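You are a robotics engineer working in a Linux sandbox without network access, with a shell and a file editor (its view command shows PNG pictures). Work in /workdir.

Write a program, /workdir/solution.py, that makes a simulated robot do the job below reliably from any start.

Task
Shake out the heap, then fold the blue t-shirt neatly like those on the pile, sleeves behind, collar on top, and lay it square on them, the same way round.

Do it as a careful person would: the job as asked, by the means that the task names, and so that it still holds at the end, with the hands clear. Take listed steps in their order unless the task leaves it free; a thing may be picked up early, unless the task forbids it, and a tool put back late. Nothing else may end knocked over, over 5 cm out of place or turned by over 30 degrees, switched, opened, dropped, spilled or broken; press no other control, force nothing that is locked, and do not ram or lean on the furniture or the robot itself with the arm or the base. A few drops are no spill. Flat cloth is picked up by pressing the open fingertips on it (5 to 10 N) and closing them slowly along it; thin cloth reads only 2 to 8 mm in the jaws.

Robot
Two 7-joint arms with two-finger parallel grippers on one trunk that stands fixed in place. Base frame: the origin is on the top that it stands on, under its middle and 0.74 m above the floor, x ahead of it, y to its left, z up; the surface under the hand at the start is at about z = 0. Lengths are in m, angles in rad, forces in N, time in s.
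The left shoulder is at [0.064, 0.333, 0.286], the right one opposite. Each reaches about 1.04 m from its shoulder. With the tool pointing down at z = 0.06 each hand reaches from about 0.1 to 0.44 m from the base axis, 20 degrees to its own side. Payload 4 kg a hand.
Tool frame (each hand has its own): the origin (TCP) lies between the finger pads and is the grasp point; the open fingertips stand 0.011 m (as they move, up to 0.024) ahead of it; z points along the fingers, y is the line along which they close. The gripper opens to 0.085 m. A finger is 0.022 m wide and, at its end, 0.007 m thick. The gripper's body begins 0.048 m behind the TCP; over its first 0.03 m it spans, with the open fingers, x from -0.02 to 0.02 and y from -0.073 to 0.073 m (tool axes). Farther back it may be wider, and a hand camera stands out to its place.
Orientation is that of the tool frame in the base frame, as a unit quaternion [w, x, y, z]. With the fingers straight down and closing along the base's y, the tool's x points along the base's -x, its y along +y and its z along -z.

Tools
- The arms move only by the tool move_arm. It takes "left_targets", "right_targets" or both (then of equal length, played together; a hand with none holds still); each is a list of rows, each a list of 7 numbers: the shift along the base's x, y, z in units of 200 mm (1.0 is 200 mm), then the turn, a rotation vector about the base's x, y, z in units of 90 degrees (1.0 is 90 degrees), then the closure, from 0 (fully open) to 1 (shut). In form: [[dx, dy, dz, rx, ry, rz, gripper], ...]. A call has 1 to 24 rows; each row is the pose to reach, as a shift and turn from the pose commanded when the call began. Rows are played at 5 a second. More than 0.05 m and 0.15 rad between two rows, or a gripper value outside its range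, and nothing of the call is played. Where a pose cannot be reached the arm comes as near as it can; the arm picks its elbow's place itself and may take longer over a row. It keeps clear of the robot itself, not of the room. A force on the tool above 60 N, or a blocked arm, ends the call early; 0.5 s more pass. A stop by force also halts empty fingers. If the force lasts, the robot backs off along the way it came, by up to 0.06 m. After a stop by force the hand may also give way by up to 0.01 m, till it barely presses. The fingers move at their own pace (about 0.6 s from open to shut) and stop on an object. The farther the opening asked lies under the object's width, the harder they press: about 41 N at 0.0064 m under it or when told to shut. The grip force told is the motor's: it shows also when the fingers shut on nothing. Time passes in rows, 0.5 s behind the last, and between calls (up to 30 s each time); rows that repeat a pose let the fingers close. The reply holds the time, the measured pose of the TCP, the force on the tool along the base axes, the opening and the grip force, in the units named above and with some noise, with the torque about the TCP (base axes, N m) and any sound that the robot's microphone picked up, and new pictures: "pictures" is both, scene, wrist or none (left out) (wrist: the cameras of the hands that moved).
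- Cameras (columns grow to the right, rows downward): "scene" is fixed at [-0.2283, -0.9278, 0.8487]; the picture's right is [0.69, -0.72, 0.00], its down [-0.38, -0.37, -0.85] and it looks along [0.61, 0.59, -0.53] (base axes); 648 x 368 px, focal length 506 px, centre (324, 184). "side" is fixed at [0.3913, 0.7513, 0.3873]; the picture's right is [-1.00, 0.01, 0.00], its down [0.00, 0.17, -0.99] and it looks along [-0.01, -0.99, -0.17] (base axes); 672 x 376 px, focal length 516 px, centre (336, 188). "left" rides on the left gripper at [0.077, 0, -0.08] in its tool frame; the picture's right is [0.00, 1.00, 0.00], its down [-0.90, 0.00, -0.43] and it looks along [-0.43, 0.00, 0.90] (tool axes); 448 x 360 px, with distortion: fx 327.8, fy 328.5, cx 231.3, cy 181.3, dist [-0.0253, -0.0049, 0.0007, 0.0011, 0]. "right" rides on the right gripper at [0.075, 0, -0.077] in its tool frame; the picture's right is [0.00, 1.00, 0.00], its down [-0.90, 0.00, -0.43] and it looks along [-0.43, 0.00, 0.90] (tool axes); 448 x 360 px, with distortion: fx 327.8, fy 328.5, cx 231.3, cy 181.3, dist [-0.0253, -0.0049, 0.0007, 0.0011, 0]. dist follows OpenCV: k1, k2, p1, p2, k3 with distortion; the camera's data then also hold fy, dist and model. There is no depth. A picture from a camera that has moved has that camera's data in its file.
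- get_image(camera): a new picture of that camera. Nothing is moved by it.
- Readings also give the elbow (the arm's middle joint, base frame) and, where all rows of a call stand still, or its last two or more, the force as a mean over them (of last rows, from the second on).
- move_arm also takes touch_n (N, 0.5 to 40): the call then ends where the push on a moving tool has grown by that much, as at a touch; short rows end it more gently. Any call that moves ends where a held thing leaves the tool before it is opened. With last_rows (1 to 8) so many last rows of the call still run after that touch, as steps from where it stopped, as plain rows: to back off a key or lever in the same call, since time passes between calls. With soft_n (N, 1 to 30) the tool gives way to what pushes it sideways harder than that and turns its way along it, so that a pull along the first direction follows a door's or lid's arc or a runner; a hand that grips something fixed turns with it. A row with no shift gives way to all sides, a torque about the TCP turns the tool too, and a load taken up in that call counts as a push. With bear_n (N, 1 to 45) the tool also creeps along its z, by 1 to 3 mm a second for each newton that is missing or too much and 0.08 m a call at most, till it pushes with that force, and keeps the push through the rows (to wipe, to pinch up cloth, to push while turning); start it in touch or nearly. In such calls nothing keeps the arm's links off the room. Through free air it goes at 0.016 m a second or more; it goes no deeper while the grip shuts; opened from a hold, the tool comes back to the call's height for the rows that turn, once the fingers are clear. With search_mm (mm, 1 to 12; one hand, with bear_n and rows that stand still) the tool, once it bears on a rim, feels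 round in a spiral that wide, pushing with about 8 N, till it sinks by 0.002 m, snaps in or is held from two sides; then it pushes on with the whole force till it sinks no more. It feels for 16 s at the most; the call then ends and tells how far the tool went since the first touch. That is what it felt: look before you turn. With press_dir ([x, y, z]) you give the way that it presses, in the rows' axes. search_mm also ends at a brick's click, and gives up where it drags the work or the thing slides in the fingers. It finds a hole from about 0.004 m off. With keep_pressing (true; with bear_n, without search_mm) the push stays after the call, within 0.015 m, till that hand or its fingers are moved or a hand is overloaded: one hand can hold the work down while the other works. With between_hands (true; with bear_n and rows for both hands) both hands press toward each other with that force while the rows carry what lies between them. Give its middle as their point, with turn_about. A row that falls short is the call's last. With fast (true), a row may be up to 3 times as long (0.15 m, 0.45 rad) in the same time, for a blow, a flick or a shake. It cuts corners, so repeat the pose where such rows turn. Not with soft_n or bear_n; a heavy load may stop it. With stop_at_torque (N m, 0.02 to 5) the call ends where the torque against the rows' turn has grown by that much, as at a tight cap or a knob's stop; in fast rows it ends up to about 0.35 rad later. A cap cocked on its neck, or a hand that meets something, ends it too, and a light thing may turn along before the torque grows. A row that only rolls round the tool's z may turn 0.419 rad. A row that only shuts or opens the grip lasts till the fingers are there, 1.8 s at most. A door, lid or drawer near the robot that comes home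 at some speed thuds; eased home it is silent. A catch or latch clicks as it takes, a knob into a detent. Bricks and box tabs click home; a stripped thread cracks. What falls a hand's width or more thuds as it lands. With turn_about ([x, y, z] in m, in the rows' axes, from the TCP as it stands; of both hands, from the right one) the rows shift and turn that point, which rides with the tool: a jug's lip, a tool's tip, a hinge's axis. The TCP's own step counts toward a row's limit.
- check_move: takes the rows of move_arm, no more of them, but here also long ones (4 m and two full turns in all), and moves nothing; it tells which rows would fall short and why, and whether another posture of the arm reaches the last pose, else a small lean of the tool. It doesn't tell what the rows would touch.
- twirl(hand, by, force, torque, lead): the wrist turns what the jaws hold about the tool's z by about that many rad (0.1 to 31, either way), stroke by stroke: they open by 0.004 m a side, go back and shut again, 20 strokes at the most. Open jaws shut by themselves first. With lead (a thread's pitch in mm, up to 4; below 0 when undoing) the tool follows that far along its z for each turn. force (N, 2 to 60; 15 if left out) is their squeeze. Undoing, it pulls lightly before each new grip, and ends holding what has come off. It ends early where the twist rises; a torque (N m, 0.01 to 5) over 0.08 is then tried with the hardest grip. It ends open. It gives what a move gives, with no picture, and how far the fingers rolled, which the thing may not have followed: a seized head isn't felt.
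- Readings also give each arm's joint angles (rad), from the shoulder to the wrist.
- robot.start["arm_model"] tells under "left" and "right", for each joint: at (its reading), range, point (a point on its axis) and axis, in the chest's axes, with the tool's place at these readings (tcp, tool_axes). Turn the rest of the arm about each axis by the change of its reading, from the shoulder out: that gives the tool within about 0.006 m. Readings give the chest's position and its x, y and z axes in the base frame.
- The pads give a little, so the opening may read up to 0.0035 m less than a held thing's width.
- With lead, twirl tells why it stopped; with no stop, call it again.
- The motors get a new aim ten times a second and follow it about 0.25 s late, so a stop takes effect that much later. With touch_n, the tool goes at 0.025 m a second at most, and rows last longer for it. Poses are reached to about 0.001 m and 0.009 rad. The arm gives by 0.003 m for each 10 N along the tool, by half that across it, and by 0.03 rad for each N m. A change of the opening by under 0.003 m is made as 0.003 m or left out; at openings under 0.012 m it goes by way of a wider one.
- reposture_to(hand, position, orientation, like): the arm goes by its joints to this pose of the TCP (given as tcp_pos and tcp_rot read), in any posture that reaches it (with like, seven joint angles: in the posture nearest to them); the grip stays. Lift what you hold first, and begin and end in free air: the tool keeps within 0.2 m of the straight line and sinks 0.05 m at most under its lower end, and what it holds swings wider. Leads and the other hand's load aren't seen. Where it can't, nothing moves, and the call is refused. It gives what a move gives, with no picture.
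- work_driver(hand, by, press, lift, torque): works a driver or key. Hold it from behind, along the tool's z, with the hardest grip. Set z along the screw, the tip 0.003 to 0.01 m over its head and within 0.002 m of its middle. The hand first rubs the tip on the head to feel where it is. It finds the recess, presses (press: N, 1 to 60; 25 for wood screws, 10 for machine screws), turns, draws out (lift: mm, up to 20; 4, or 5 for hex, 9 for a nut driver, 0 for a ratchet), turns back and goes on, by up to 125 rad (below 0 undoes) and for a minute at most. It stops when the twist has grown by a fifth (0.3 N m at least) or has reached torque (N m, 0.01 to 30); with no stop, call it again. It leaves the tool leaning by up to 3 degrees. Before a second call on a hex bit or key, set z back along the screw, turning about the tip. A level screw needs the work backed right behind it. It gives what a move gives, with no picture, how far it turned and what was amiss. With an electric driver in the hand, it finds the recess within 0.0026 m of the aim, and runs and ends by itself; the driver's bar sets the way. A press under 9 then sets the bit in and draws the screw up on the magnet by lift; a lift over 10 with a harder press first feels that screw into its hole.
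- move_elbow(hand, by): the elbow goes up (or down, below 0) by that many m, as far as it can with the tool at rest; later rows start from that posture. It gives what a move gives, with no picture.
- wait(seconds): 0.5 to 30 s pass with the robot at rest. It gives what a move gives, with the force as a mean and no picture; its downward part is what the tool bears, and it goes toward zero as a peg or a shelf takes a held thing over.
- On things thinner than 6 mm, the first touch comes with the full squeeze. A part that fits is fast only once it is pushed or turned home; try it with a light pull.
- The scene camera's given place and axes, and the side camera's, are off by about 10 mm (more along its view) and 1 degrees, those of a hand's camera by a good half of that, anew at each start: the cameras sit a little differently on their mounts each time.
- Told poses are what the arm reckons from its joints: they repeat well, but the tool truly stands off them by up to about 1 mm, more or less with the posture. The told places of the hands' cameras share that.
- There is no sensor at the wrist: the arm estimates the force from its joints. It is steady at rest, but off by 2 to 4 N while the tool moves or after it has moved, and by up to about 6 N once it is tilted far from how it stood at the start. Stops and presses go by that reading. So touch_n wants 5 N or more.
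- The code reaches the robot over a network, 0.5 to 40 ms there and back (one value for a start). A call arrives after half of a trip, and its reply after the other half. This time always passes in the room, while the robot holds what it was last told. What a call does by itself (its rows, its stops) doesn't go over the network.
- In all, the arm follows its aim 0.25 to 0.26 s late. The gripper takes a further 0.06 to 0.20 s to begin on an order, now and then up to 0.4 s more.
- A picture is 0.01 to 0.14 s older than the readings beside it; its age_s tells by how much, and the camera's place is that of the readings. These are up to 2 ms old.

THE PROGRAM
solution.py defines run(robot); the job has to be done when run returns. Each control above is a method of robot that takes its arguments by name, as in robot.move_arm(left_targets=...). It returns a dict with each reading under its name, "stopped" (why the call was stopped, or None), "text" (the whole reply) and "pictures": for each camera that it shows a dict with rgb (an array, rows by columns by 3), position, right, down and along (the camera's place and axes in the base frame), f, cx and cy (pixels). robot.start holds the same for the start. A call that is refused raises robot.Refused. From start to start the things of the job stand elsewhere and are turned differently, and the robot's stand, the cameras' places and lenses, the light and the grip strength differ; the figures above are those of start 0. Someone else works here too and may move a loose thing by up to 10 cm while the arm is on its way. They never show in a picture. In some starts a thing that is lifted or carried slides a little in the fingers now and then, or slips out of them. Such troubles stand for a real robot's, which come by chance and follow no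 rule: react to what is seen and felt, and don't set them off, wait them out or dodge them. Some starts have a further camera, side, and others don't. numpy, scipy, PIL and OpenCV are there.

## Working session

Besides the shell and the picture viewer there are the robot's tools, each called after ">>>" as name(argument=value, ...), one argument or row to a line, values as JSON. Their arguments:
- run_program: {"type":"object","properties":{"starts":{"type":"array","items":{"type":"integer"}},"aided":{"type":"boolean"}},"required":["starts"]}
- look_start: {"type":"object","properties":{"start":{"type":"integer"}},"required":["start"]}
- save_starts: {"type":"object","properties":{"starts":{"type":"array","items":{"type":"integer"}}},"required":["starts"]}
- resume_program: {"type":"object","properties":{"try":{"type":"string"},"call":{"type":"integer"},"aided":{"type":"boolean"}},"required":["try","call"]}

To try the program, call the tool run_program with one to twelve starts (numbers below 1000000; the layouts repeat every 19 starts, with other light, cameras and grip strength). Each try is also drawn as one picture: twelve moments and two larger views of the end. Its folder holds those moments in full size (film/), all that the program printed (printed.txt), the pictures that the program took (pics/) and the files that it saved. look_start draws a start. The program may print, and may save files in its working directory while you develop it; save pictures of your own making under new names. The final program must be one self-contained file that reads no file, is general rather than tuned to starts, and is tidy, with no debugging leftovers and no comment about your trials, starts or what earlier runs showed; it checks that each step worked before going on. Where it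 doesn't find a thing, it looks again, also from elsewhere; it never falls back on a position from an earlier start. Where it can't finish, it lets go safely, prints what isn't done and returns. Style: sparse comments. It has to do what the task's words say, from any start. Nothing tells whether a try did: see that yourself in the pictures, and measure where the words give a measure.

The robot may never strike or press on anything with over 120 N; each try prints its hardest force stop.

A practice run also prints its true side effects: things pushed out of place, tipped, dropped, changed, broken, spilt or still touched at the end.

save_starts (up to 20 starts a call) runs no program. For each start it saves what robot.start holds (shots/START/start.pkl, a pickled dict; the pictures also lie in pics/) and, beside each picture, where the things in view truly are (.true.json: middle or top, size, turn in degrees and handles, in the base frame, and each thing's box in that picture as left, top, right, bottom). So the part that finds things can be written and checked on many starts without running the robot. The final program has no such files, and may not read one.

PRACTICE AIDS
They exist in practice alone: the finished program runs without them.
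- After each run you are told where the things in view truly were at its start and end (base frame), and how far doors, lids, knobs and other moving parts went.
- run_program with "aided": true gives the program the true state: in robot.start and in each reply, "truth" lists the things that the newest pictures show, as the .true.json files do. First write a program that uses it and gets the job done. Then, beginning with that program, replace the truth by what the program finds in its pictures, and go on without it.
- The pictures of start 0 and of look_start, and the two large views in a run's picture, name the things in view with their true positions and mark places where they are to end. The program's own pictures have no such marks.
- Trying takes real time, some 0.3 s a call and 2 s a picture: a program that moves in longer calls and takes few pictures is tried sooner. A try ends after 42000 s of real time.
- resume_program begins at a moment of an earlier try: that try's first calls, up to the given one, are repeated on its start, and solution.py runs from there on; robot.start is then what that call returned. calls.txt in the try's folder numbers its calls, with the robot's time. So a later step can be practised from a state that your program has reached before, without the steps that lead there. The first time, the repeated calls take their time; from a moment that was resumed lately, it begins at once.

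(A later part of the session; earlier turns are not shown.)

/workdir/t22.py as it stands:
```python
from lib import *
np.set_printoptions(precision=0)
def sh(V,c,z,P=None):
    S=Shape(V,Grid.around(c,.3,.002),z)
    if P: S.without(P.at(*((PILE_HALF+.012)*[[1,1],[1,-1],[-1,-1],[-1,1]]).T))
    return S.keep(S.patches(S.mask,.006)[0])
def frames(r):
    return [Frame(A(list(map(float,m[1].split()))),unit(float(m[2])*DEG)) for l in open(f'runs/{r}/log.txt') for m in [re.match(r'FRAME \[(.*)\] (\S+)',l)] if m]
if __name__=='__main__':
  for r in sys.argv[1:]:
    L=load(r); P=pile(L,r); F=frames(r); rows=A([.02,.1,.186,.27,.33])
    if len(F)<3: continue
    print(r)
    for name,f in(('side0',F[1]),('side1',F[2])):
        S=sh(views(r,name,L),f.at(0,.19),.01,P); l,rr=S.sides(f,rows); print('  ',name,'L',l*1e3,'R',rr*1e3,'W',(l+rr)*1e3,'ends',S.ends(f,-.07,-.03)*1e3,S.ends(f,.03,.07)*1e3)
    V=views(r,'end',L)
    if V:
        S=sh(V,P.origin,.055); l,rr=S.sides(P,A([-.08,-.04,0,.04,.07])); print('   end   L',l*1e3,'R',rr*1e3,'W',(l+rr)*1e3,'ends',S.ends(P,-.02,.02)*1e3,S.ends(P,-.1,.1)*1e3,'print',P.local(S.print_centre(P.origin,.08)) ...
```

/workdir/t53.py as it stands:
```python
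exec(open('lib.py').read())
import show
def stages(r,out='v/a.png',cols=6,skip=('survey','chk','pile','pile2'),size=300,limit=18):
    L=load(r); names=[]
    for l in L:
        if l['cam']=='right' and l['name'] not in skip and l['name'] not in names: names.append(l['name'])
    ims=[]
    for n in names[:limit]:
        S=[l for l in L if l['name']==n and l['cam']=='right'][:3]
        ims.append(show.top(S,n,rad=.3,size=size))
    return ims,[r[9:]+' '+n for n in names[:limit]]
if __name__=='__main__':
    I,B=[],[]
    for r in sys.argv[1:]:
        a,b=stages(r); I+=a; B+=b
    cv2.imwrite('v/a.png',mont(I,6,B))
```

```bash
cd /workdir && cat t65.py t54.py t55.py res.py v23.py mk.sh dry.sh; cat src/dev.py src/wrap.py
```

```text
exec(open('t53.py').read().split("if __name__")[0])
I,B=[],[]
for a in sys.argv[1:]:
    r,lo,hi=(a.split(':')+['0','99'])[:3]
    x,y=stages(r,limit=99,size=240); I+=x[int(lo):int(hi)]; B+=y[int(lo):int(hi)]
cv2.imwrite('v/a.png',mont(I,7,B))
from lib import *
from t22 import sh,frames
np.set_printoptions(precision=0)
for r in sys.argv[1:]:
    L=load(r); F=frames(r); rows=A([.02,.1,.186,.27,.33])
    if len(F)<3: continue
    f=F[2]; S=sh(views(r,'side1',L),f.at(0,.19),.01,logpile(r)); l,rr=S.sides(f,rows)
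    T=shirt(L,'side1') if L[-1]['truth'] is not None else None
    C=calls(r); 
    w=[l_ for l_ in open(f'runs/{r}/log.txt').read().split('ACTION end')[1].split('\n') if ' r1 ' in l_ and 'w0.00' in l_ and '0.02' in l_]
    print(r[:3],r[9:],'L',l*1e3,'R',rr*1e3,'W',(l+rr)*1e3,'own',(f.local(A(T['own_corners'])[:,:2])*1e3).round().astype(int).tolist() if T else '',re.findall(r'w0.00\d\d',w[0]) if w else '')
from lib import *
from t22 import sh,frames
np.set_printoptions(precision=0)
for r in sys.argv[1:]:
    L=load(r); F=frames(r)
    if len(F)<3: continue
    out=[]
    for name,f in(('s2',F[0]),('side0',F[1]),('side1',F[2])):
        T=shirt(L,name); q=(f.local(A(T['own_corners'])[:,:2])*1e3).round().astype(int)
        S=sh(views(r,name,L),f.at(0,.19),.008,logpile(r)); l,rr=S.sides(f,A([.03,.15]))
        out.append('%s hem %4d %4d sl %4d %4d edge %4d %4d'%(name,*q[:,0],l[0]*1e3,-rr[0]*1e3))
    print(r[:3],r[9:],'%2d'%(sid(r)%19),' | '.join(out))
# res.py RUN 'overrides' : builds solution.py that goes on at the final stack of RUN
from lib import *
import os,base64
r=sys.argv[1]; L=load(r); S=start(r); lines=open(f'runs/{r}/log.txt').read().split('\n')
P=logpile(r); top=float([l for l in lines if l.startswith('PILE')][-1].split(']')[1].split()[1])
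F=[Frame(A(list(map(float,m[1].split()))),unit(float(m[2])*DEG)) for l in lines for m in [re.match(r'FRAME \[(.*)\] (\S+)',l)] if m][-1]
post=A(list(map(float,re.search(r'PLACES cpu \S+ \[(.*?)\]',[l for l in lines if l.startswith('PLACES')][0])[1].split())))*DEG
m=re.search(r'array\(\[(.*?)\]\), np.float64\((.*?)\)',[l for l in lines if l.startswith('SURVEY')][0]); wall=(direction(A(eval(m[1]))),float(m[2]))
sh=Shape(views(r,'side1',L),Grid.around(F.at(0,.19),.3,.002),.01); sh.without(P.at(*((PILE_HALF+.012)*[[1,1],[1,-1],[-1,-1],[-1,1]]).T)); sh.keep(sh.patches(sh.mask,.006)[0])
l,rr=sh.sides(F,np.linspace(.15,.32,10)); mid=F.moved(np.median(l-rr)/2,0)
shot=[l for l in L if l['name']=='pile2'][-1]
st={k:v for k,v in shot['read'].items() if k not in('truth',)}; st.update({k:S[k] for k in('arm_model','chest axes','chest position')})
for k in('chest axes','chest position'): st[k]=shot['read'].get(k,S[k])
pic={k:(np.zeros((360,448,3),'u1')[:2,:2] if k=='rgb' else v) for k,v in shot['pic'].items()}
st['pictures']={'right':pic,**{c:None for c in('scene','side') if any(l['cam']==c for l in L)}}
state=dict(start=st,pile=(P.origin,P.axis),top=top,mid=(mid.origin,mid.axis),post=post,wall=wall,mount=mount(r))
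open('/tmp/var.py','w').write('''
import base64
_S = pickle.loads(base64.b64decode(%r))
POST = _S['post']
%s
def _run(spy):
    spy.start = _S['start']; spy.last = spy.start
    job = Job(spy); job.pile, job.top, job.posture = Frame(*_S['pile']), _S['top'], POST
    job.planner.wall, job.eye.mount = _S['wall'], _S['mount']; mid = Frame(*_S['mid'])
    job.planner.choose_rests(mid.at(0, .19)); job.has_moved = lambda: False
    log('PILE cpu 0.0', _fr(job.pile), job.top, job.eye.mount); _action('end')
    EXPERIMENT(job, mid)
    print(job.faults())
class _Spy(Spy):
    def __init__(s, robot):
        s.robot, s.start, s.Refused, s.t, s.shots, s.last, s.n, s.name, s.calls = robot, _S['start'], robot.Refused, 0, [], None, 0, '', []
Spy = _Spy
if 'EXPERIMENT' not in globals():
  def EXPERIMENT(job, mid):
    plan, _ = job.best_plan([stack_tracks(mid, job.pile, job.top, *job.posture)], HANDS[::-1])
    plan = job.planner.tuck(plan); job.take(plan); job.carry(plan, slice(3, 5)); job.carry(plan, slice(5, RISE.stop)); job.lay(plan)
'''%(base64.b64encode(pickle.dumps(state)).decode(),open(sys.argv[2]).read() if os.path.exists(sys.argv[2]) else sys.argv[2].replace(';;','\n')))
os.system('sh mk.sh /tmp/var.py')
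print('resume',r,'call',shot['n'],'posture',post/DEG)
g={'__name__':'x'}; os.environ['SID']=str(sid(r)); os.chdir('/tmp'); exec(open('/workdir/solution.py').read(),g)
pl=g['Planner'](st); pl.wall=wall; pl.choose_rests(mid.at(0,.19)); p=pl.plan(g['stack_tracks'](mid,P,top,*g['POST']),HANDS[::-1]); print(p.strain,np.round(p.paths[:,[1,4,7,9,12],3:6]/DEG).astype(int).tolist()); p=pl.tuck(p); print('strain',p.strain,'cost',p.cost)
print(np.round(p.paths[:,[1,4,7,9,12],3:6]/DEG).astype(int).tolist())
if SID in (628, 630):
    _faults = Job.faults
    def _once(self):
        out = _faults(self)
        if not DEV.get('forced'):
            DEV['forced'] = True
            return out + ['forced']
        return out
    Job.faults = _once
_DROPS = {631: ('s1', ['right']), 635: ('s2', ['left']), 637: ('s2', ['left', 'right']), 640: ('end', ['left'])}
if SID in _DROPS:
    _carry = Job.carry
    def _dropping(self, plan, frames, **k):
        action, hands = _DROPS[SID]
        if DEV['action'] == action and not DEV.get('forced') and (k.get('fast') or frames == slice(5, RISE.stop)):
            DEV['forced'] = True; log('INDUCED', hands)
            self.body.move({h: raised(self.body.pose[h], np.zeros(4), 0.04) for h in hands})
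            self.body.move({h: raised(self.body.pose[h], np.array([0.03, 0.03]), 0.04) for h in hands})
            self.body.move({h: raised(self.body.pose[h], np.zeros(4), 0) for h in hands})
            if not all(map(self.body.holds, plan.hands)): raise Mishap('the cloth slipped from a hand')
        return _carry(self, plan, frames, **k)
    Job.carry = _dropping
cat src/[0-5]*.py src/dev.py src/wrap.py "$@" > solution.py
sh mk.sh $X; export OMP_NUM_THREADS=1 OPENBLAS_NUM_THREADS=1
(python3 fake.py 0 1 2 3 4 5 6 7 8 9 > /tmp/a.txt 2>&1 &  python3 fake.py 10 11 12 13 14 15 16 17 18 > /tmp/b.txt 2>&1; wait); cat /tmp/a.txt /tmp/b.txt | grep -v 'it is larger' | cut -c1-200
import os, time, pickle
SID = int(os.environ.get('SID') or os.getcwd().split('start')[-1].split('_')[0])
np.set_printoptions(precision=3, suppress=True, linewidth=250)
def log(*a): print(*a, file=open('log.txt', 'a'))
class Spy:
    def __init__(s, robot):
        s.robot, s.start, s.Refused, s.t, s.shots, s.last, s.n, s.name = robot, robot.start, robot.Refused, 0, [], robot.start, 0, ''
        s.planner = Planner(robot.start); s.calls = []
    def __getattr__(s, name):
        def call(**kw):
            t = time.time()
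            try: r = getattr(s.robot, name)(**kw)
            except s.Refused as e:
                log('REFUSED', name, e); raise
            s.n += 1
            if name == 'get_image':
                s.shots.append(dict(cam=kw['camera'], name=s.name, pic=r['pictures'][kw['camera']], truth=r.get('truth'), read=s.last, n=s.n))
                pickle.dump(s.shots, open('log.pkl', 'wb')); return r
            if name == 'check_move':
                log('check', r['text']); return r
            s.last = {k: v for k, v in r.items() if k != 'pictures'}
            s.calls.append((name, kw, s.last)); pickle.dump(s.calls, open('calls.pkl', 'wb'))
            rows = len(kw.get('left_targets') or kw.get('right_targets') or [])
            out = []
            for h in HANDS:
                if h + '_targets' in kw or kw.get('hand') == h:
                    out.append('| %s %s F%s w%.4f q%s' % (h[0], np.array(r[h + '_tcp_pos']), np.round(r[h + '_contact_force']).astype(int), r[h + '_grip_width'], np.round(r[h + '_joint angles'], 1)))
            log('#%d t=%.1f %s r%d %.1fs/%.0f' % (s.n, r['time_s'], name[:9], rows, r['time_s'] - s.t, time.time() - t), *[k for k in kw if k in ('fast', 'touch_n')], *out, r['stopped'] or '',
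                *[l for l in r['text'].split('\n') if not l.startswith(('left_', 'right_', 'chest', 'time', 'left joints allow', 'right joints allow'))])
            s.t = r['time_s']; return r
        return call
_run = run
DEV = dict(spy=None, action='heap', counts={}, extra=True)
def _wrap(cls, name, before=None, after=None):
    f = getattr(cls, name)
    def g(self, *a, **k):
        t = time.process_time(); token = before(self, *a, **k) if before else None
        try: out = f(self, *a, **k)
        except Exception as e:
            log('RAISE', name, repr(e)); raise
        if after: after(self, out, token, time.process_time() - t, *a, **k)
        return out
    setattr(cls, name, g)
def _name(n):
    old = DEV['spy'].name; DEV['spy'].name = n; return old
def _action(n):
    DEV['counts'][n] = DEV['counts'].get(n, 0) + 1
    DEV['action'] = n + ('' if DEV['counts'][n] == 1 else '_%d' % DEV['counts'][n]); log('ACTION', DEV['action'])
def _fixed(tag=''):
    spy = DEV['spy']; old = _name(DEV['action'] + tag)
    for cam in ('scene', 'side'):
        if DEV['extra'] and cam in spy.start['pictures']: spy.get_image(camera=cam)
    _name(old)
def _fr(f): return 'None' if f is None else '%s %.1f' % (f.origin, bearing(f.axis) / DEG)
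def _truth():
    for t in (DEV['spy'].shots[-1]['truth'] if DEV['spy'].shots else None) or []:
        if t['name'] == 'blue t-shirt': log('LOOK', DEV['spy'].name, t['own_corners'], t['neck'], t['lies_open'], t['top_z'], t['corners'])
_wrap(Job, 'survey', lambda s, *a: _name('survey'), lambda s, o, tok, t, *a: (_name(tok), log('SURVEY cpu %.1f' % t, _fr(s.pile), s.shirt, s.planner.wall, s.clutter)))
_wrap(Job, 'measure_pile', lambda s: _name('pile2' if s.top else 'pile'), lambda s, o, tok, t: (_name(tok or 'heap'), log('PILE cpu %.1f' % t, _fr(s.pile), s.top, s.eye.mount)))
_wrap(Job, 'choose_places', None, lambda s, o, tok, t: log('PLACES cpu %.1f' % t, np.array(s.posture or 0) / DEG, [('%.1f' % c, _fr(p)) for c, p in s.places[:4]]))
_wrap(Job, 'has_moved', lambda s: _name('chk'), lambda s, o, tok, t: (_name(tok), log('MOVED', o)))
_wrap(Job, 'see_shirt', None, lambda s, o, tok, t, *a, **k: (log('SEEN cpu %.1f' % t, s.shirt, 'area %.4f' % (s.shape.mask.sum() * 4e-6), s.eye.mount), _truth()))
_wrap(Job, 'hang', lambda s, p, span, drop: (_action('s1'), log('HANG', p[:, :2].ravel(), span, drop)), lambda s, o, tok, t, *a: log('HUNG cpu %.1f' % t))
_wrap(Job, 'hang_by_hem', lambda s, *a, **k: _action('s2'))
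_wrap(Job, 'fold_side', lambda s, f, side: (_action('side%d' % (side > 0)), log('FRAME', _fr(f))))
_wrap(Job, 'stack', lambda s, f: (_action('end'), log('FRAME', _fr(f))))
_wrap(Job, 'put_down', lambda s: (_fixed('trouble'), _action('down')))
_wrap(Job, 'faults', None, lambda s, o, tok, t: (log('FAULTS', o), _truth(), _fixed()))
_wrap(Job, 'best_plan', None, lambda s, o, tok, t, *a: log('PLAN cpu %.1f' % t, o[1], o[0].hands, 'strain %.1f cost %.1f' % (o[0].strain, o[0].cost)))
_wrap(Body, 'release', lambda s, e: _fixed('held') if DEV['action'].startswith('end') else None, lambda s, o, tok, t, e: _name(DEV['action']))
_wrap(Job, 'carry', None, lambda s, o, tok, t, plan, frames, **k: _fixed('up') if DEV['action'].startswith('end') and getattr(frames, 'stop', 0) == RISE.stop else None)
_wrap(Shape, 'fit', None, lambda s, o, tok, t, outline, near=None, around=None: log('FIT', [k for k, v in globals().items() if v is outline][0], _fr(o[0]), '%.2f' % o[1]))
_wrap(Job, 'take_back', lambda s: _action('back'))
_wrap(Job, 'draw_out', lambda s, shape: _action('draw'))
def run(robot):
    import traceback
    DEV['spy'] = Spy(robot)
    try: _run(DEV['spy'])
    except Exception: log(traceback.format_exc()); print(traceback.format_exc())

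def _leans(p):
    o = np.sign(dot(unit(p.paths[:, 1, 3]), p.paths[:, 1, :2] - p.paths[::-1, 1, :2]))[:, None]
    return np.round((o * p.paths[..., 4])[:, [1, 4, 7, 9, 12]] / DEG).astype(int).tolist()
_wrap(Planner, 'tuck', None, lambda s, o, tok, t, p: log('TUCK', _leans(p), '->', _leans(o), 'strain %.1f -> %.1f' % (p.strain, o.strain)))
```

```bash
cd /workdir && grep -E "^(ACTION|HANG|FIT|SEEN|RAISE|FAULTS|INDUCED|LOOK)" runs/023_start631/log.txt | cut -c1-170 | head -120; cat runs/023_start631/printed.txt; python3 t65.py 023_start631:0:21
```

```text
FIT PILE_OUTLINE [ 0.344 -0.465] 122.4 0.63
FIT PILE_OUTLINE [ 0.348 -0.473] 26.2 0.54
FIT PILE_OUTLINE [ 0.349 -0.482] 34.7 1.00
SEEN cpu 0.2 [ 0.496 -0.141] area 0.0262 [ 0.001  0.001 -0.004  0.005 -0.005  0.   ]
LOOK heap [[0.44, -0.216, 0.002], [0.522, -0.173, 0.001], [0.6, -0.142, 0.001], [0.409, -0.092, 0.001]] [0.545, -0.045, 0.009] 0.23 0.121 [[0.612, -0.148, 0.006], [0.541,
FIT OPEN_OUTLINE None 0.00
FIT HEM_OUTLINE [ 0.498 -0.231] 125.0 0.55
ACTION s1
HANG [ 0.398 -0.108  0.596 -0.14 ] 0.42 0.27
INDUCED ['right']
RAISE hang Mishap('the cloth slipped from a hand')
ACTION down
SEEN cpu 0.4 [ 0.325 -0.114] area 0.0364 [ 0.001  0.003 -0.004 -0.003 -0.005  0.   ]
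LOOK down [[0.315, -0.058, 0.025], [0.393, 0.003, 0.002], [0.424, -0.093, 0.001], [0.185, -0.231, 0.006]] [0.341, -0.112, 0.045] 0.32 0.062 [[0.451, -0.081, 0.024], [0.38
FIT OPEN_OUTLINE None 0.00
FIT HEM_OUTLINE [ 0.357 -0.177] 131.4 0.73
ACTION s1_2
HANG [ 0.187 -0.239  0.375  0.017] 0.42 0.27
SEEN cpu 0.7 [0.269 0.009] area 0.0739 [ 0.001  0.003 -0.004 -0.002 -0.005  0.   ]
LOOK s1_2 [[0.287, -0.042, 0.015], [0.484, 0.063, 0.002], [0.354, -0.17, 0.008], [0.094, 0.135, 0.015]] [0.149, -0.055, 0.002] 0.63 0.032 [[0.365, -0.171, 0.007], [0.496,
FIT OPEN_OUTLINE [0.395 0.217] -118.0 0.54
FIT HEM_OUTLINE [0.264 0.114] -94.7 0.62
ACTION s1_3
HANG [ 0.472  0.094  0.348 -0.154] 0.28127242920997386 0.34
SEEN cpu 0.3 [ 0.345 -0.117] area 0.0908 [ 0.001  0.002 -0.004 -0.001 -0.005  0.   ]
LOOK s1_3 [[0.287, -0.118, 0.008], [0.391, 0.082, 0.008], [0.553, -0.115, 0.013], [0.159, -0.248, 0.014]] [0.394, -0.261, 0.002] 0.77 0.035 [[0.35, -0.288, 0.002], [0.553
FIT OPEN_OUTLINE [ 0.533 -0.247] 148.1 0.58
FIT HEM_OUTLINE [ 0.459 -0.005] -134.5 0.77
ACTION s1_4
HANG [ 0.198 -0.1    0.378  0.092] 0.26718054639353567 0.34
SEEN cpu 0.6 [0.228 0.072] area 0.0858 [ 0.001  0.002 -0.004 -0.001 -0.005  0.   ]
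LOOK s1_4 [[0.151, 0.089, 0.009], [0.322, 0.25, 0.011], [0.42, 0.029, 0.011], [0.133, 0.002, 0.001]] [0.245, -0.088, 0.002] 0.71 0.04 [[0.42, 0.029, 0.011], [0.325, 0.273
FIT OPEN_OUTLINE [0.408 0.171] -150.6 0.67
FIT HEM_OUTLINE [0.165 0.203] -61.3 0.71
ACTION s1_5
HANG [0.298 0.27  0.398 0.032] 0.2621549922042957 0.34
SEEN cpu 0.4 [ 0.349 -0.11 ] area 0.0923 [ 0.001  0.002 -0.004 -0.    -0.005  0.   ]
LOOK s1_5 [[0.285, -0.101, 0.008], [0.393, 0.087, 0.006], [0.553, -0.11, 0.004], [0.162, -0.244, 0.007]] [0.402, -0.252, 0.002] 0.77 0.04 [[0.557, -0.112, 0.014], [0.377,
FIT OPEN_OUTLINE [0.217 0.064] -46.0 0.50
FIT HEM_OUTLINE [ 0.471 -0.002] -139.0 0.63
ACTION draw
ACTION down_2
SEEN cpu 0.4 [ 0.269 -0.139] area 0.0387 [ 0.001  0.002 -0.004 -0.001 -0.005  0.   ]
LOOK down_2 [[0.204, -0.142, 0.03], [0.196, -0.251, 0.002], [0.258, -0.099, 0.001], [0.401, -0.105, 0.001]] [0.268, -0.046, 0.001] 0.33 0.057 [[0.408, -0.112, 0.013], [0.
FIT OPEN_OUTLINE None 0.00
FIT HEM_OUTLINE [ 0.312 -0.198] 132.5 0.67
ACTION s1_6
HANG [ 0.359 -0.055  0.177 -0.263] 0.42 0.27
SEEN cpu 0.3 [ 0.408 -0.042] area 0.0665 [ 0.001  0.002 -0.004 -0.001 -0.005  0.   ]
LOOK s1_6 [[0.442, -0.082, 0.012], [0.545, -0.115, 0.004], [0.362, -0.227, 0.008], [0.406, 0.136, 0.001]] [0.285, -0.001, 0.004] 0.56 0.042 [[0.584, -0.141, 0.004], [0.40
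FIT OPEN_OUTLINE [0.646 0.051] -157.3 0.49
FIT HEM_OUTLINE [0.485 0.036] -144.5 0.62
ACTION s1_7
HANG [ 0.572 -0.114  0.368 -0.208] 0.22861522655421204 0.34
SEEN cpu 0.4 [ 0.394 -0.094] area 0.0756 [ 0.001  0.002 -0.004 -0.001 -0.005  0.   ]
LOOK s1_7 [[0.428, -0.073, 0.026], [0.553, -0.123, 0.009], [0.413, -0.291, 0.01], [0.313, 0.092, 0.011]] [0.267, -0.135, 0.007] 0.65 0.056 [[0.417, -0.294, 0.021], [0.598
FIT OPEN_OUTLINE [ 0.231 -0.274] 44.0 0.48
FIT HEM_OUTLINE [ 0.502 -0.179] 145.2 0.55
ACTION s1_8
HANG [ 0.58  -0.1    0.408 -0.278] 0.25152373623553764 0.34
SEEN cpu 0.4 [ 0.393 -0.094] area 0.0789 [ 0.001  0.002 -0.004 -0.    -0.005  0.   ]
LOOK s1_8 [[0.358, -0.064, 0.009], [0.449, 0.07, 0.014], [0.592, -0.096, 0.012], [0.206, -0.185, 0.011]] [0.435, -0.228, 0.003] 0.67 0.041 [[0.39, -0.252, 0.002], [0.595,
FIT OPEN_OUTLINE [0.53  0.035] -136.0 0.51
FIT HEM_OUTLINE [0.491 0.004] -131.6 0.59
ACTION s1_9
HANG [ 0.42   0.094  0.582 -0.1  ] 0.256744930710786 0.34
SEEN cpu 0.4 [ 0.353 -0.095] area 0.0806 [ 0.001  0.002 -0.004 -0.    -0.006  0.   ]
LOOK s1_9 [[0.326, -0.053, 0.018], [0.397, 0.075, 0.033], [0.553, -0.096, 0.011], [0.165, -0.19, 0.012]] [0.396, -0.229, 0.003] 0.68 0.04 [[0.351, -0.254, 0.002], [0.553,
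FIT OPEN_OUTLINE [0.487 0.035] -135.2 0.59
FIT HEM_OUTLINE [0.463 0.01 ] -134.9 0.78
ACTION s2
SEEN cpu 0.4 [ 0.301 -0.089] area 0.0828 [ 0.001  0.002 -0.004 -0.    -0.006  0.   ]
LOOK s2 [[0.355, -0.092, 0.017], [0.429, -0.222, 0.023], [0.204, -0.267, 0.001], [0.317, 0.12, 0.011]] [0.163, -0.058, 0.008] 0.7 0.042 [[0.472, -0.219, 0.009], [0.327, 0
FIT OPEN_OUTLINE [ 0.34  -0.269] 103.0 0.60
FIT HEM_OUTLINE [ 0.331 -0.23 ] 103.1 0.71
ACTION s1_10
HANG [ 0.464 -0.198  0.228 -0.254] 0.24655308697272857 0.34
SEEN cpu 0.4 [ 0.382 -0.109] area 0.0816 [ 0.001  0.002 -0.004 -0.    -0.006  0.   ]
LOOK s1_10 [[0.412, -0.077, 0.009], [0.542, -0.137, 0.016], [0.408, -0.315, 0.009], [0.269, 0.069, 0.011]] [0.253, -0.168, 0.007] 0.69 0.05 [[0.408, -0.315, 0.009], [0.58
FIT OPEN_OUTLINE [ 0.52  -0.232] 139.2 0.62
FIT HEM_OUTLINE [ 0.494 -0.207] 140.8 0.81
ACTION s2_2
SEEN cpu 0.4 [ 0.263 -0.146] area 0.0828 [ 0.001  0.002 -0.004 -0.    -0.005  0.   ]
LOOK s2_2 [[0.284, -0.186, 0.009], [0.22, -0.31, 0.022], [0.052, -0.162, 0.003], [0.45, -0.046, 0.011]] [0.216, -0.015, 0.008] 0.7 0.047 [[0.253, -0.361, 0.011], [0.461, 
FIT OPEN_OUTLINE [ 0.133 -0.277] 46.4 0.66
FIT HEM_OUTLINE [ 0.162 -0.247] 46.8 0.63
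ACTION draw_2
ACTION down_3
SEEN cpu 0.4 [ 0.271 -0.138] area 0.0400 [ 0.001  0.002 -0.004 -0.    -0.006  0.   ]
LOOK down_3 [[0.352, -0.133, 0.036], [0.314, -0.011, 0.01], [0.403, -0.091, 0.001], [0.176, -0.238, 0.001]] [0.269, -0.178, 0.002] 0.35 0.054 [[0.431, -0.117, 0.005], [0.
FIT OPEN_OUTLINE None 0.00
FIT HEM_OUTLINE [ 0.296 -0.211] 130.7 0.64
ACTION s1_11
HANG [ 0.185 -0.283  0.285  0.013] 0.42 0.27
SEEN cpu 0.5 [0.312 0.026] area 0.0566 [ 0.001  0.002 -0.004 -0.    -0.005  0.   ]
LOOK s1_11 [[0.359, -0.001, 0.02], [0.508, 0.02, 0.002], [0.314, -0.136, 0.002], [0.222, 0.105, 0.008]] [0.164, 0.031, 0.002] 0.49 0.05 [[0.325, -0.14, 0.008], [0.537, 0.
FIT OPEN_OUTLINE None 0.00
FIT HEM_OUTLINE [0.343 0.118] -108.5 0.73
ACTION s1_12
HANG [ 0.516  0.056  0.312 -0.116] 0.27083328128252665 0.34
ACTION down_4
Starting anew: the cloth slipped from a hand.
Stopped: the shirt does not come to lie open.
Not done: the shirt is not shaken out, folded or stacked.
```

View /workdir/v/a.png

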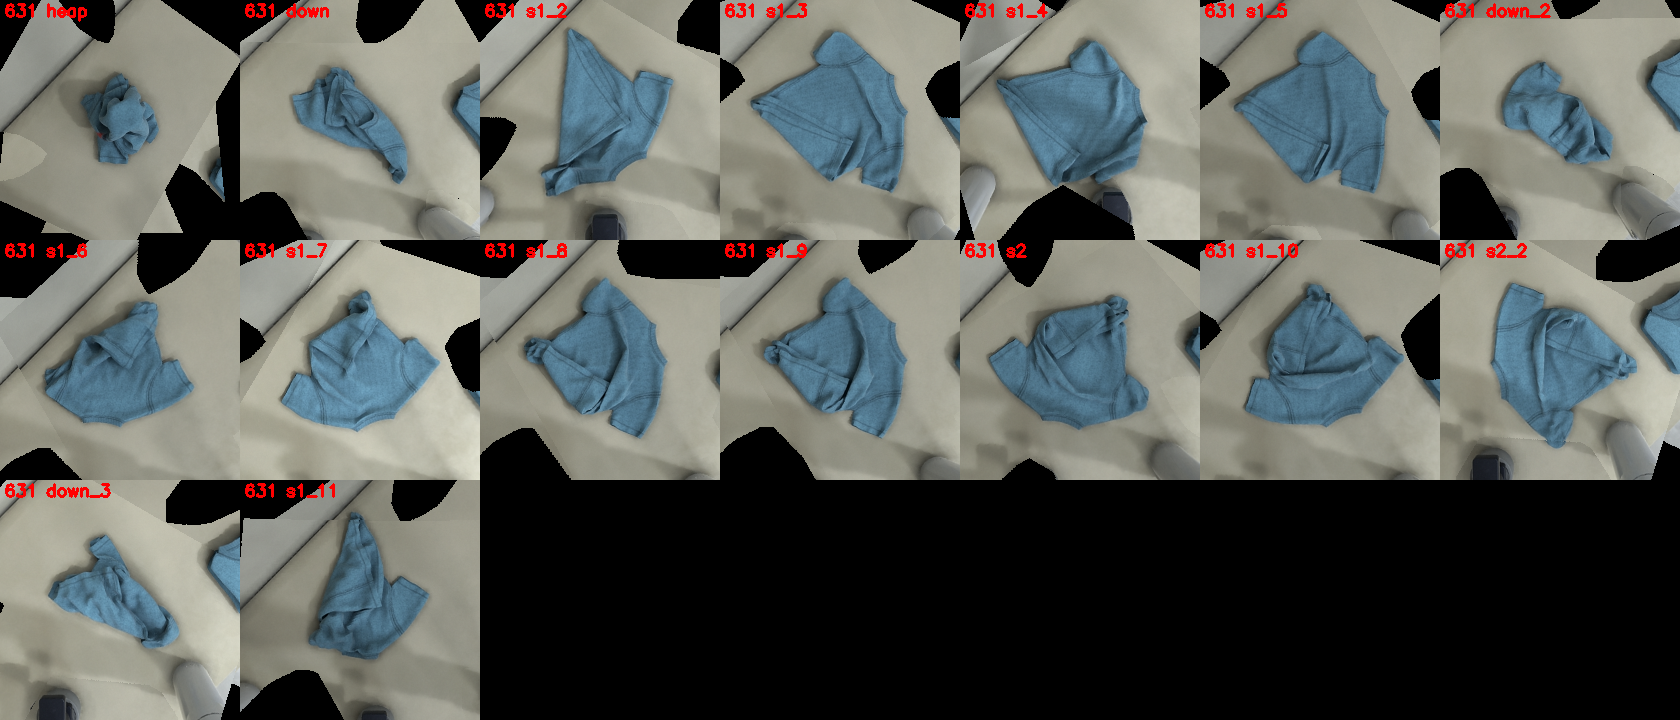

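```bash
cd /workdir && grep -E "^(ACTION|HANG|FIT|RAISE|FAULTS|INDUCED|PLAN |REFUSED)" runs/023_start690/log.txt | cut -c1-170 | head -150; cat runs/023_start690/printed.txt; python3 t65.py 023_start690:0:21; cat t53.py t67.py
```

```text
FIT PILE_OUTLINE [-0.142 -0.372] 3.7 1.00
FIT PILE_OUTLINE [-0.14  -0.376] 4.2 1.00
FIT OPEN_OUTLINE None 0.00
FIT HEM_OUTLINE [ 0.189 -0.087] -133.0 0.42
ACTION s1
HANG [ 0.162 -0.089  0.244 -0.269] 0.42 0.27
PLAN cpu 4.8 6 ('left', 'right') strain 8.2 cost 10.6
FIT OPEN_OUTLINE [ 0.236 -0.264] 85.2 0.69
FIT HEM_OUTLINE [ 0.103 -0.032] -2.1 1.00
ACTION s2
PLAN cpu 0.6 0 ('right', 'left') strain 3.1 cost 5.2
FIT OPEN_OUTLINE [0.229 0.154] -90.0 1.00
FIT HEM_OUTLINE [0.229 0.155] -90.4 1.00
ACTION side0
PLAN cpu 0.2 0 ('left', 'right') strain 0.1 cost 1.6
FIT LEFT_OUTLINE [0.206 0.16 ] -91.1 1.00
ACTION side1
PLAN cpu 0.1 0 ('left', 'right') strain 0.0 cost 0.1
ACTION end
FIT PILE_OUTLINE [-0.14  -0.376] 3.9 1.00
PLAN cpu 0.0 0 ('right',) strain 0.1 cost 0.3
FAULTS ['its print is out of place']
ACTION back
PLAN cpu 0.0 0 ('right',) strain 0.0 cost 1.9
ACTION down
PLAN cpu 0.0 0 ('right',) strain 0.0 cost 0.0
FIT OPEN_OUTLINE None 0.00
FIT HEM_OUTLINE [0.142 0.015] -9.1 0.58
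ACTION s1_2
HANG [ 0.26   0.141  0.152 -0.137] 0.42 0.27
PLAN cpu 4.6 9 ('left', 'right') strain 2.3 cost 5.4
FIT OPEN_OUTLINE None 0.00
FIT HEM_OUTLINE [0.396 0.103] -178.4 0.72
ACTION s1_3
HANG [ 0.214 -0.058  0.248  0.23 ] 0.294 0.2960689655172413
PLAN cpu 6.8 6 ('right', 'left') strain 19.9 cost 13.3
FIT OPEN_OUTLINE [0.054 0.003] -46.1 0.91
FIT HEM_OUTLINE [0.057 0.   ] -45.0 0.90
ACTION s2_2
RAISE best_plan Unreachable('the hands cannot follow the way that the cloth must go')
RAISE hang_by_hem Unreachable('the hands cannot follow the way that the cloth must go')
ACTION s1_4
HANG [-0.022 -0.098  0.164  0.078] 0.2600703028466987 0.34
PLAN cpu 5.3 6 ('right', 'left') strain 7.7 cost 12.7
REFUSED reposture_to it found no way there; nothing moved
REFUSED reposture_to it found no way there; nothing moved
RAISE carry Blocked('a pose is out of reach')
RAISE hang Blocked('a pose is out of reach')
ACTION down_2
PLAN cpu 0.7 3 ('left', 'right') strain 0.6 cost 9.3
FIT OPEN_OUTLINE [ 0.224 -0.277] 92.7 0.53
FIT HEM_OUTLINE [ 0.215 -0.204] 59.8 0.73
ACTION s1_5
HANG [ 0.344 -0.257  0.114 -0.123] 0.2701879035568671 0.34
PLAN cpu 5.2 7 ('left', 'right') strain 9.7 cost 9.0
FIT OPEN_OUTLINE [ 0.313 -0.122] 120.4 0.88
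FIT HEM_OUTLINE [ 0.287 -0.08 ] 120.2 0.88
ACTION s1_6
HANG [0.29  0.212 0.024 0.054] 0.42 0.27
PLAN cpu 5.3 7 ('left', 'right') strain 12.3 cost 16.2
RAISE hang Again(Blocked('a pose is out of reach'))
FIT OPEN_OUTLINE [ 0.312 -0.123] 119.9 0.89
FIT HEM_OUTLINE [ 0.288 -0.08 ] 120.3 0.88
ACTION s1_7
HANG [0.29  0.211 0.024 0.057] 0.42 0.27
PLAN cpu 5.5 7 ('left', 'right') strain 11.0 cost 14.9
RAISE carry Blocked('a pose is out of reach')
RAISE hang Blocked('a pose is out of reach')
ACTION down_3
FIT OPEN_OUTLINE [ 0.307 -0.115] 119.0 0.88
FIT HEM_OUTLINE [ 0.284 -0.071] 119.5 0.86
ACTION s1_8
HANG [0.288 0.22  0.03  0.02 ] 0.42 0.27
RAISE best_plan Unreachable('the hands cannot follow the way that the cloth must go')
RAISE hang Unreachable('the hands cannot follow the way that the cloth must go')
ACTION draw
PLAN cpu 0.0 0 ('left',) strain 0.0 cost 0.0
RAISE draw_out Blocked('no free way')
ACTION down_4
FIT OPEN_OUTLINE [ 0.307 -0.115] 118.9 0.86
FIT HEM_OUTLINE [ 0.285 -0.07 ] 120.2 0.85
ACTION s1_9
HANG [0.29  0.217 0.04  0.015] 0.42 0.27
RAISE best_plan Unreachable('the hands cannot follow the way that the cloth must go')
RAISE hang Unreachable('the hands cannot follow the way that the cloth must go')
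ACTION s1_10
HANG [0.276 0.239 0.38  0.013] 0.2527810282155775 0.34
PLAN cpu 5.7 2 ('left', 'right') strain 8.0 cost 16.3
FIT OPEN_OUTLINE [ 0.047 -0.073] 34.0 0.68
FIT HEM_OUTLINE [ 0.298 -0.079] 121.7 0.73
ACTION s1_11
HANG [0.054 0.048 0.164 0.25 ] 0.23400869548780112 0.34
RAISE best_plan Unreachable('the hands cannot follow the way that the cloth must go')
RAISE hang Unreachable('the hands cannot follow the way that the cloth must go')
ACTION s1_12
HANG [0.164 0.25  0.054 0.048] 0.23400869548780112 0.34
RAISE best_plan Unreachable('the hands cannot follow the way that the cloth must go')
RAISE hang Unreachable('the hands cannot follow the way that the cloth must go')
ACTION s1_13
HANG [ 0.188 -0.142  0.056  0.06 ] 0.24530478652525733 0.34
RAISE best_plan Unreachable('the hands cannot follow the way that the cloth must go')
RAISE hang Unreachable('the hands cannot follow the way that the cloth must go')
ACTION s1_14
HANG [ 0.056  0.06   0.188 -0.142] 0.24530478652525733 0.34
RAISE best_plan Unreachable('the hands cannot follow the way that the cloth must go')
RAISE hang Unreachable('the hands cannot follow the way that the cloth must go')
ACTION s1_15
HANG [ 0.39   0.002  0.172 -0.13 ] 0.2588489748851268 0.34
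PLAN cpu 5.6 6 ('left', 'right') strain 6.0 cost 13.7
FIT OPEN_OUTLINE [ 0.046 -0.055] 29.4 0.72
FIT HEM_OUTLINE [ 0.298 -0.078] 121.0 0.77
ACTION s1_16
HANG [0.058 0.058 0.196 0.262] 0.2502925090212856 0.34
RAISE best_plan Unreachable('the hands cannot follow the way that the cloth must go')
RAISE hang Unreachable('the hands cannot follow the way that the cloth must go')
ACTION s1_17
HANG [0.196 0.262 0.058 0.058] 0.2502925090212856 0.34
RAISE best_plan Unreachable('the hands cannot follow the way that the cloth must go')
RAISE hang Unreachable('the hands cannot follow the way that the cloth must go')
ACTION s1_18
HANG [ 0.18  -0.144  0.06   0.076] 0.25459928172283336 0.34
PLAN cpu 5.2 10 ('left', 'right') strain 6.6 cost 12.3
RAISE hang Blocked('no free way')
ACTION down_5
FIT OPEN_OUTLINE [ 0.046 -0.054] 29.3 0.70
FIT HEM_OUTLINE [ 0.298 -0.076] 121.4 0.79
ACTION s2_3
PLAN cpu 1.0 0 ('right', 'left') strain 9.6 cost 14.7
FIT OPEN_OUTLINE [ 0.021 -0.012] -1.4 0.62
FIT HEM_OUTLINE [ 0.22  -0.158] 89.1 0.69
ACTION s1_19
HANG [0.088 0.088 0.304 0.178] 0.23800000000000004 0.34
PLAN cpu 5.9 6 ('left', 'right') strain 18.1 cost 6.2
FIT OPEN_OUTLINE [0.05 0.08] -47.4 0.70
FIT HEM_OUTLINE [0.082 0.037] -38.6 0.74
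ACTION s1_20
HANG [ 0.18   0.122  0.394 -0.012] 0.25649158401816086 0.34
PLAN cpu 5.7 7 ('left', 'right') strain 11.5 cost 16.9
ACTION down_6
Folding it anew: the shirt lies on the pile, but its print is out of place.
Starting anew: a pose is out of reach.
Looking again: a pose is out of reach.
Starting anew: a pose is out of reach.
Starting anew: no free way.
Starting anew: no free way.
Stopped: the shirt does not come to lie open.
Not done: the shirt is not neatly folded and stacked.
exec(open('lib.py').read())
import show
def stages(r,out='v/a.png',cols=6,skip=('survey','chk','pile','pile2'),size=300,limit=18):
    L=load(r); names=[]
    for l in L:
        if l['cam']=='right' and l['name'] not in skip and l['name'] not in names: names.append(l['name'])
    ims=[]
    for n in names[:limit]:
        S=[l for l in L if l['name']==n and l['cam']=='right'][:3]
        ims.append(show.top(S,n,rad=.3,size=size))
    return ims,[r[9:]+' '+n for n in names[:limit]]
if __name__=='__main__':
    I,B=[],[]
    for r in sys.argv[1:]:
        a,b=stages(r); I+=a; B+=b
    cv2.imwrite('v/a.png',mont(I,6,B))
exec(open('lib.py').read())
import fake, show
class Done(Exception): pass
ims=[];lab=[]
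for a in sys.argv[1:]:
    r,name=a.split(':'); L=load(r); f=fake.Fake(sid(r)); job=Job(f); job.planner.wall=WALLS[sid(r)%19]; job.planner.choose_rests(job.work)
    job.pile=logpile(r); job.top=.041; job.choose_places()
    V=views(r,name,L)[:2]; g=Grid.around(job.work,.45,.002); S=Shape(V,g,.005).without(job.footprint(.012)); S.single_out(job.work,.006)
    job.shape=S; job.shirt=S.points.mean(0); tried=[]
    def take(plan): raise Done(plan)
    job.take=take; old=job.hang
    def hang(p,span,drop): tried.append((p,span,drop)); return old(p,span,drop)
    job.hang=hang; t=time.time()
    w,h=S.fit(OPEN_OUTLINE)[1],S.fit(HEM_OUTLINE)[1]
    im=np.zeros((*g.shape,3),'u1')
    for v in V[::-1]:
        i,ok=v.from_above(g,.005); im[ok]=np.clip(i[ok],0,255)[:,::-1]
    px=lambda q:tuple(g.pixel(q[:2]).round().astype(int).tolist())
    for act,col in((lambda: job.hang_loose(S,True),(0,0,255)),(lambda: job.draw_out(S),(255,0,255))):
        try: act()
        except Done as e:
            plan=e.args[0]
            for hand in plan.hands:
                p=plan.paths[HANDS.index(hand)]; cv2.circle(im,px(p[1]),6,col,2); cv2.polylines(im,[A([px(q) for q in p[1:]])],False,col,1); cv2.circle(im,px(p[-1]),3,(0,255,0),-1)
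            print(a,'open %.2f hem %.2f area %.3f'%(w,h,S.area),len(tried),[('%.2f %.2f'%x[1:]) for x in tried[-1:]],plan.hands,'%.1f'%plan.strain,'cpu %.0f'%(time.time()-t))
        except Exception as e: print(a,repr(e))
    ims.append(im); lab.append(a[9:])
cv2.imwrite('v/a.png',mont(ims,4,lab,w=1600))
```

View /workdir/v/a.png

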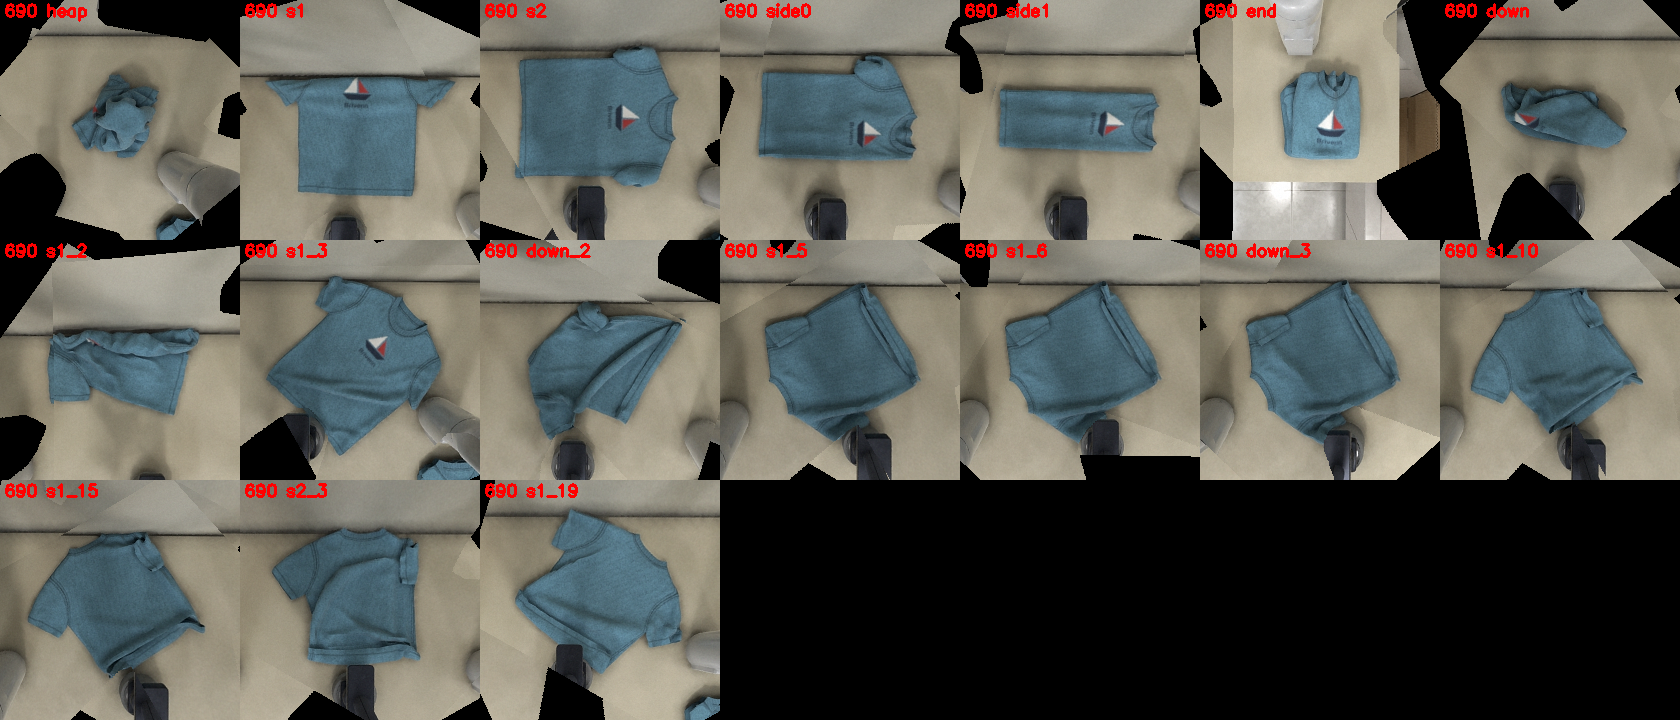

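```bash
cd /workdir && cat t70.py t66.py; ls runs | tail -40; python3 t54.py 023_start652 023_start671 023_start690; python3 t70.py 023_start652 023_start671 023_start690 $(cd runs; for r in 02[012]_start*; do s=${r#*start}; [ $((s % 19)) = 6 ] && echo $r; done)
```

```text
from lib import *
from t22 import sh
np.set_printoptions(precision=0)
ims=[];lab=[]
for r in sys.argv[1:]:
    L=load(r); txt=open(f'runs/{r}/log.txt').read()
    for name in ('end','end_2','end_3'):
        V=views(r,name,L)[-2:]
        if not V: continue
        m=[re.match(r'PILE cpu \S+ \[(.*?)\] (\S+)',l) for l in txt.split('ACTION '+name+'\n')[1].split('\n') if l.startswith('PILE')][0]
        P=Frame(A(list(map(float,m[1].split()))),unit(float(m[2])*DEG))
        T=[t for l in L if l['name']==name for t in l['truth'] or [] if t['name']=='blue t-shirt']
        f=lambda q:(P.local(A(q)[...,:2])*1000).round().astype(int).tolist()
        try: S=sh(V,P.origin,.06)
        except Exception: continue
        l,rr=S.sides(P,A([-.08,-.04,0,.04,.07])); lg=S.print_centre(P.origin,.08); q=P.local(S.points)
        lo,l2,h2,hi=np.percentile(q,[.05,2,98,99.95],axis=0)*1e3; rect=cv2.minAreaRect(q.astype('f4'))
        print(r[9:],'%2d'%(sid(r)%19),name[3:],'size',hi-lo,'lo',lo,'hi',hi,'W',(l+rr)*1e3,'fill %.2f'%(len(q)*4/np.prod(hi-lo)),'turn %.1f'%((rect[2]+45)%90-45),'print',f(lg) if lg is not None else None,*(('neck',f(T[-1]['neck']),'box',f(T[-1]['corners']),T[-1]['top_z']) if T else ()))
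        M=A([-across(P.axis),P.axis]); g=Grid((-.15,-.15),(.15,.15),.001); g.xy=P.origin+g.xy@M
        im,ok=V[0].from_above(g,.06); im=np.ascontiguousarray(np.clip(im,0,255).astype('u1')[::-1,:,::-1])
        cv2.rectangle(im,(60,50),(240,250),(0,255,255),1); ims.append(im); lab.append(r[9:]+name[3:]+' L%d'%(sid(r)%19))
cv2.imwrite('v/a.png',mont(ims,5,lab))
exec(open('lib.py').read())
ims=[];lab=[]
for r in sys.argv[1:]:
    L=load(r); P=logpile(r)
    for l in L:
        if l['name'] in('endup','endheld') and l['cam'] in('scene','side'):
            v=View(l['pic']); c=v.project(A([*(P.origin+.08*P.axis*(l['name']=='endup')),.15 if l['name']=='endup' else .08])); d=length(v.position-A([*P.origin,.1])); h=.2*v.focal[0]/d
            M=A([[190/h,0,190-c[0]*190/h],[0,190/h,190-c[1]*190/h]]); ims.append(cv2.warpAffine(l['pic']['rgb'][...,::-1].copy(),M,(380,380),flags=cv2.INTER_CUBIC)); lab.append(r[9:]+l['name']+l['cam'])
cv2.imwrite('v/a.png',mont(ims,4,lab))
015_start592
015_start593
015_start596
015_start597
015_start598
015_start601
015_start604
015_start605
015_start606
015_start607
016_start596
017_start596
018_start589
019_start589
020_start596
021_start589
022_start608
022_start609
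022_start610
022_start611
022_start612
022_start614
022_start615
022_start617
022_start620
022_start623
022_start626
022_start633
023_start628
023_start630
023_start631
023_start635
023_start637
023_start640
023_start645
023_start652
023_start664
023_start671
023_start683
023_start690
023 652 L [71. 69. 70. 71. 73.] R [75. 75. 74. 75. 75.] W [146. 144. 144. 146. 148.] own [[27, 24], [-23, 11], [-17, 273], [23, 310]] ['w0.0052']
023 671 L [75. 77. 78. 79. 80.] R [71. 71. 70. 74. 72.] W [146. 148. 148. 152. 152.] own [[19, 6], [-13, 5], [-12, 278], [26, 310]] ['w0.0079']
023 690 L [77. 77. 78. 77. 79.] R [64. 63. 64. 66. 66.] W [140. 140. 142. 142. 144.] own [[23, 1], [8, 2], [8, 285], [45, 302]] ['w0.0072']
652  6  size [176. 193.] lo [-103.  -96.] hi [73. 98.] W [148. 155. 161. 173. 171.] fill 0.85 turn 9.8 print [-15, -9] neck [-32, 94] box [[-109, 76], [64, 98], [76, -81], [-70, -93]] 0.082
671  6  size [175. 191.] lo [-94. -96.] hi [81. 96.] W [151. 153. 163. 171. 173.] fill 0.89 turn 3.4 print [-15, -11] neck [-24, 93] box [[-67, -95], [-97, 85], [79, 93], [77, -84]] 0.084
690  6  size [165. 194.] lo [-91. -97.] hi [74. 97.] W [150. 155. 163. 164. 159.] fill 0.89 turn 3.9 print [-21, -13] neck [-40, 90] box [[-73, -96], [-92, 85], [35, 99], [66, -79]] 0.093
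633  6  size [188. 198.] lo [-95. -91.] hi [ 93. 107.] W [133. 139. 153. 173. 189.] fill 0.80 turn -9.3 print [-3, -12] neck [-52, 85] box [[-59, -47], [-74, 108], [106, 88], [32, -82]] 0.091
```

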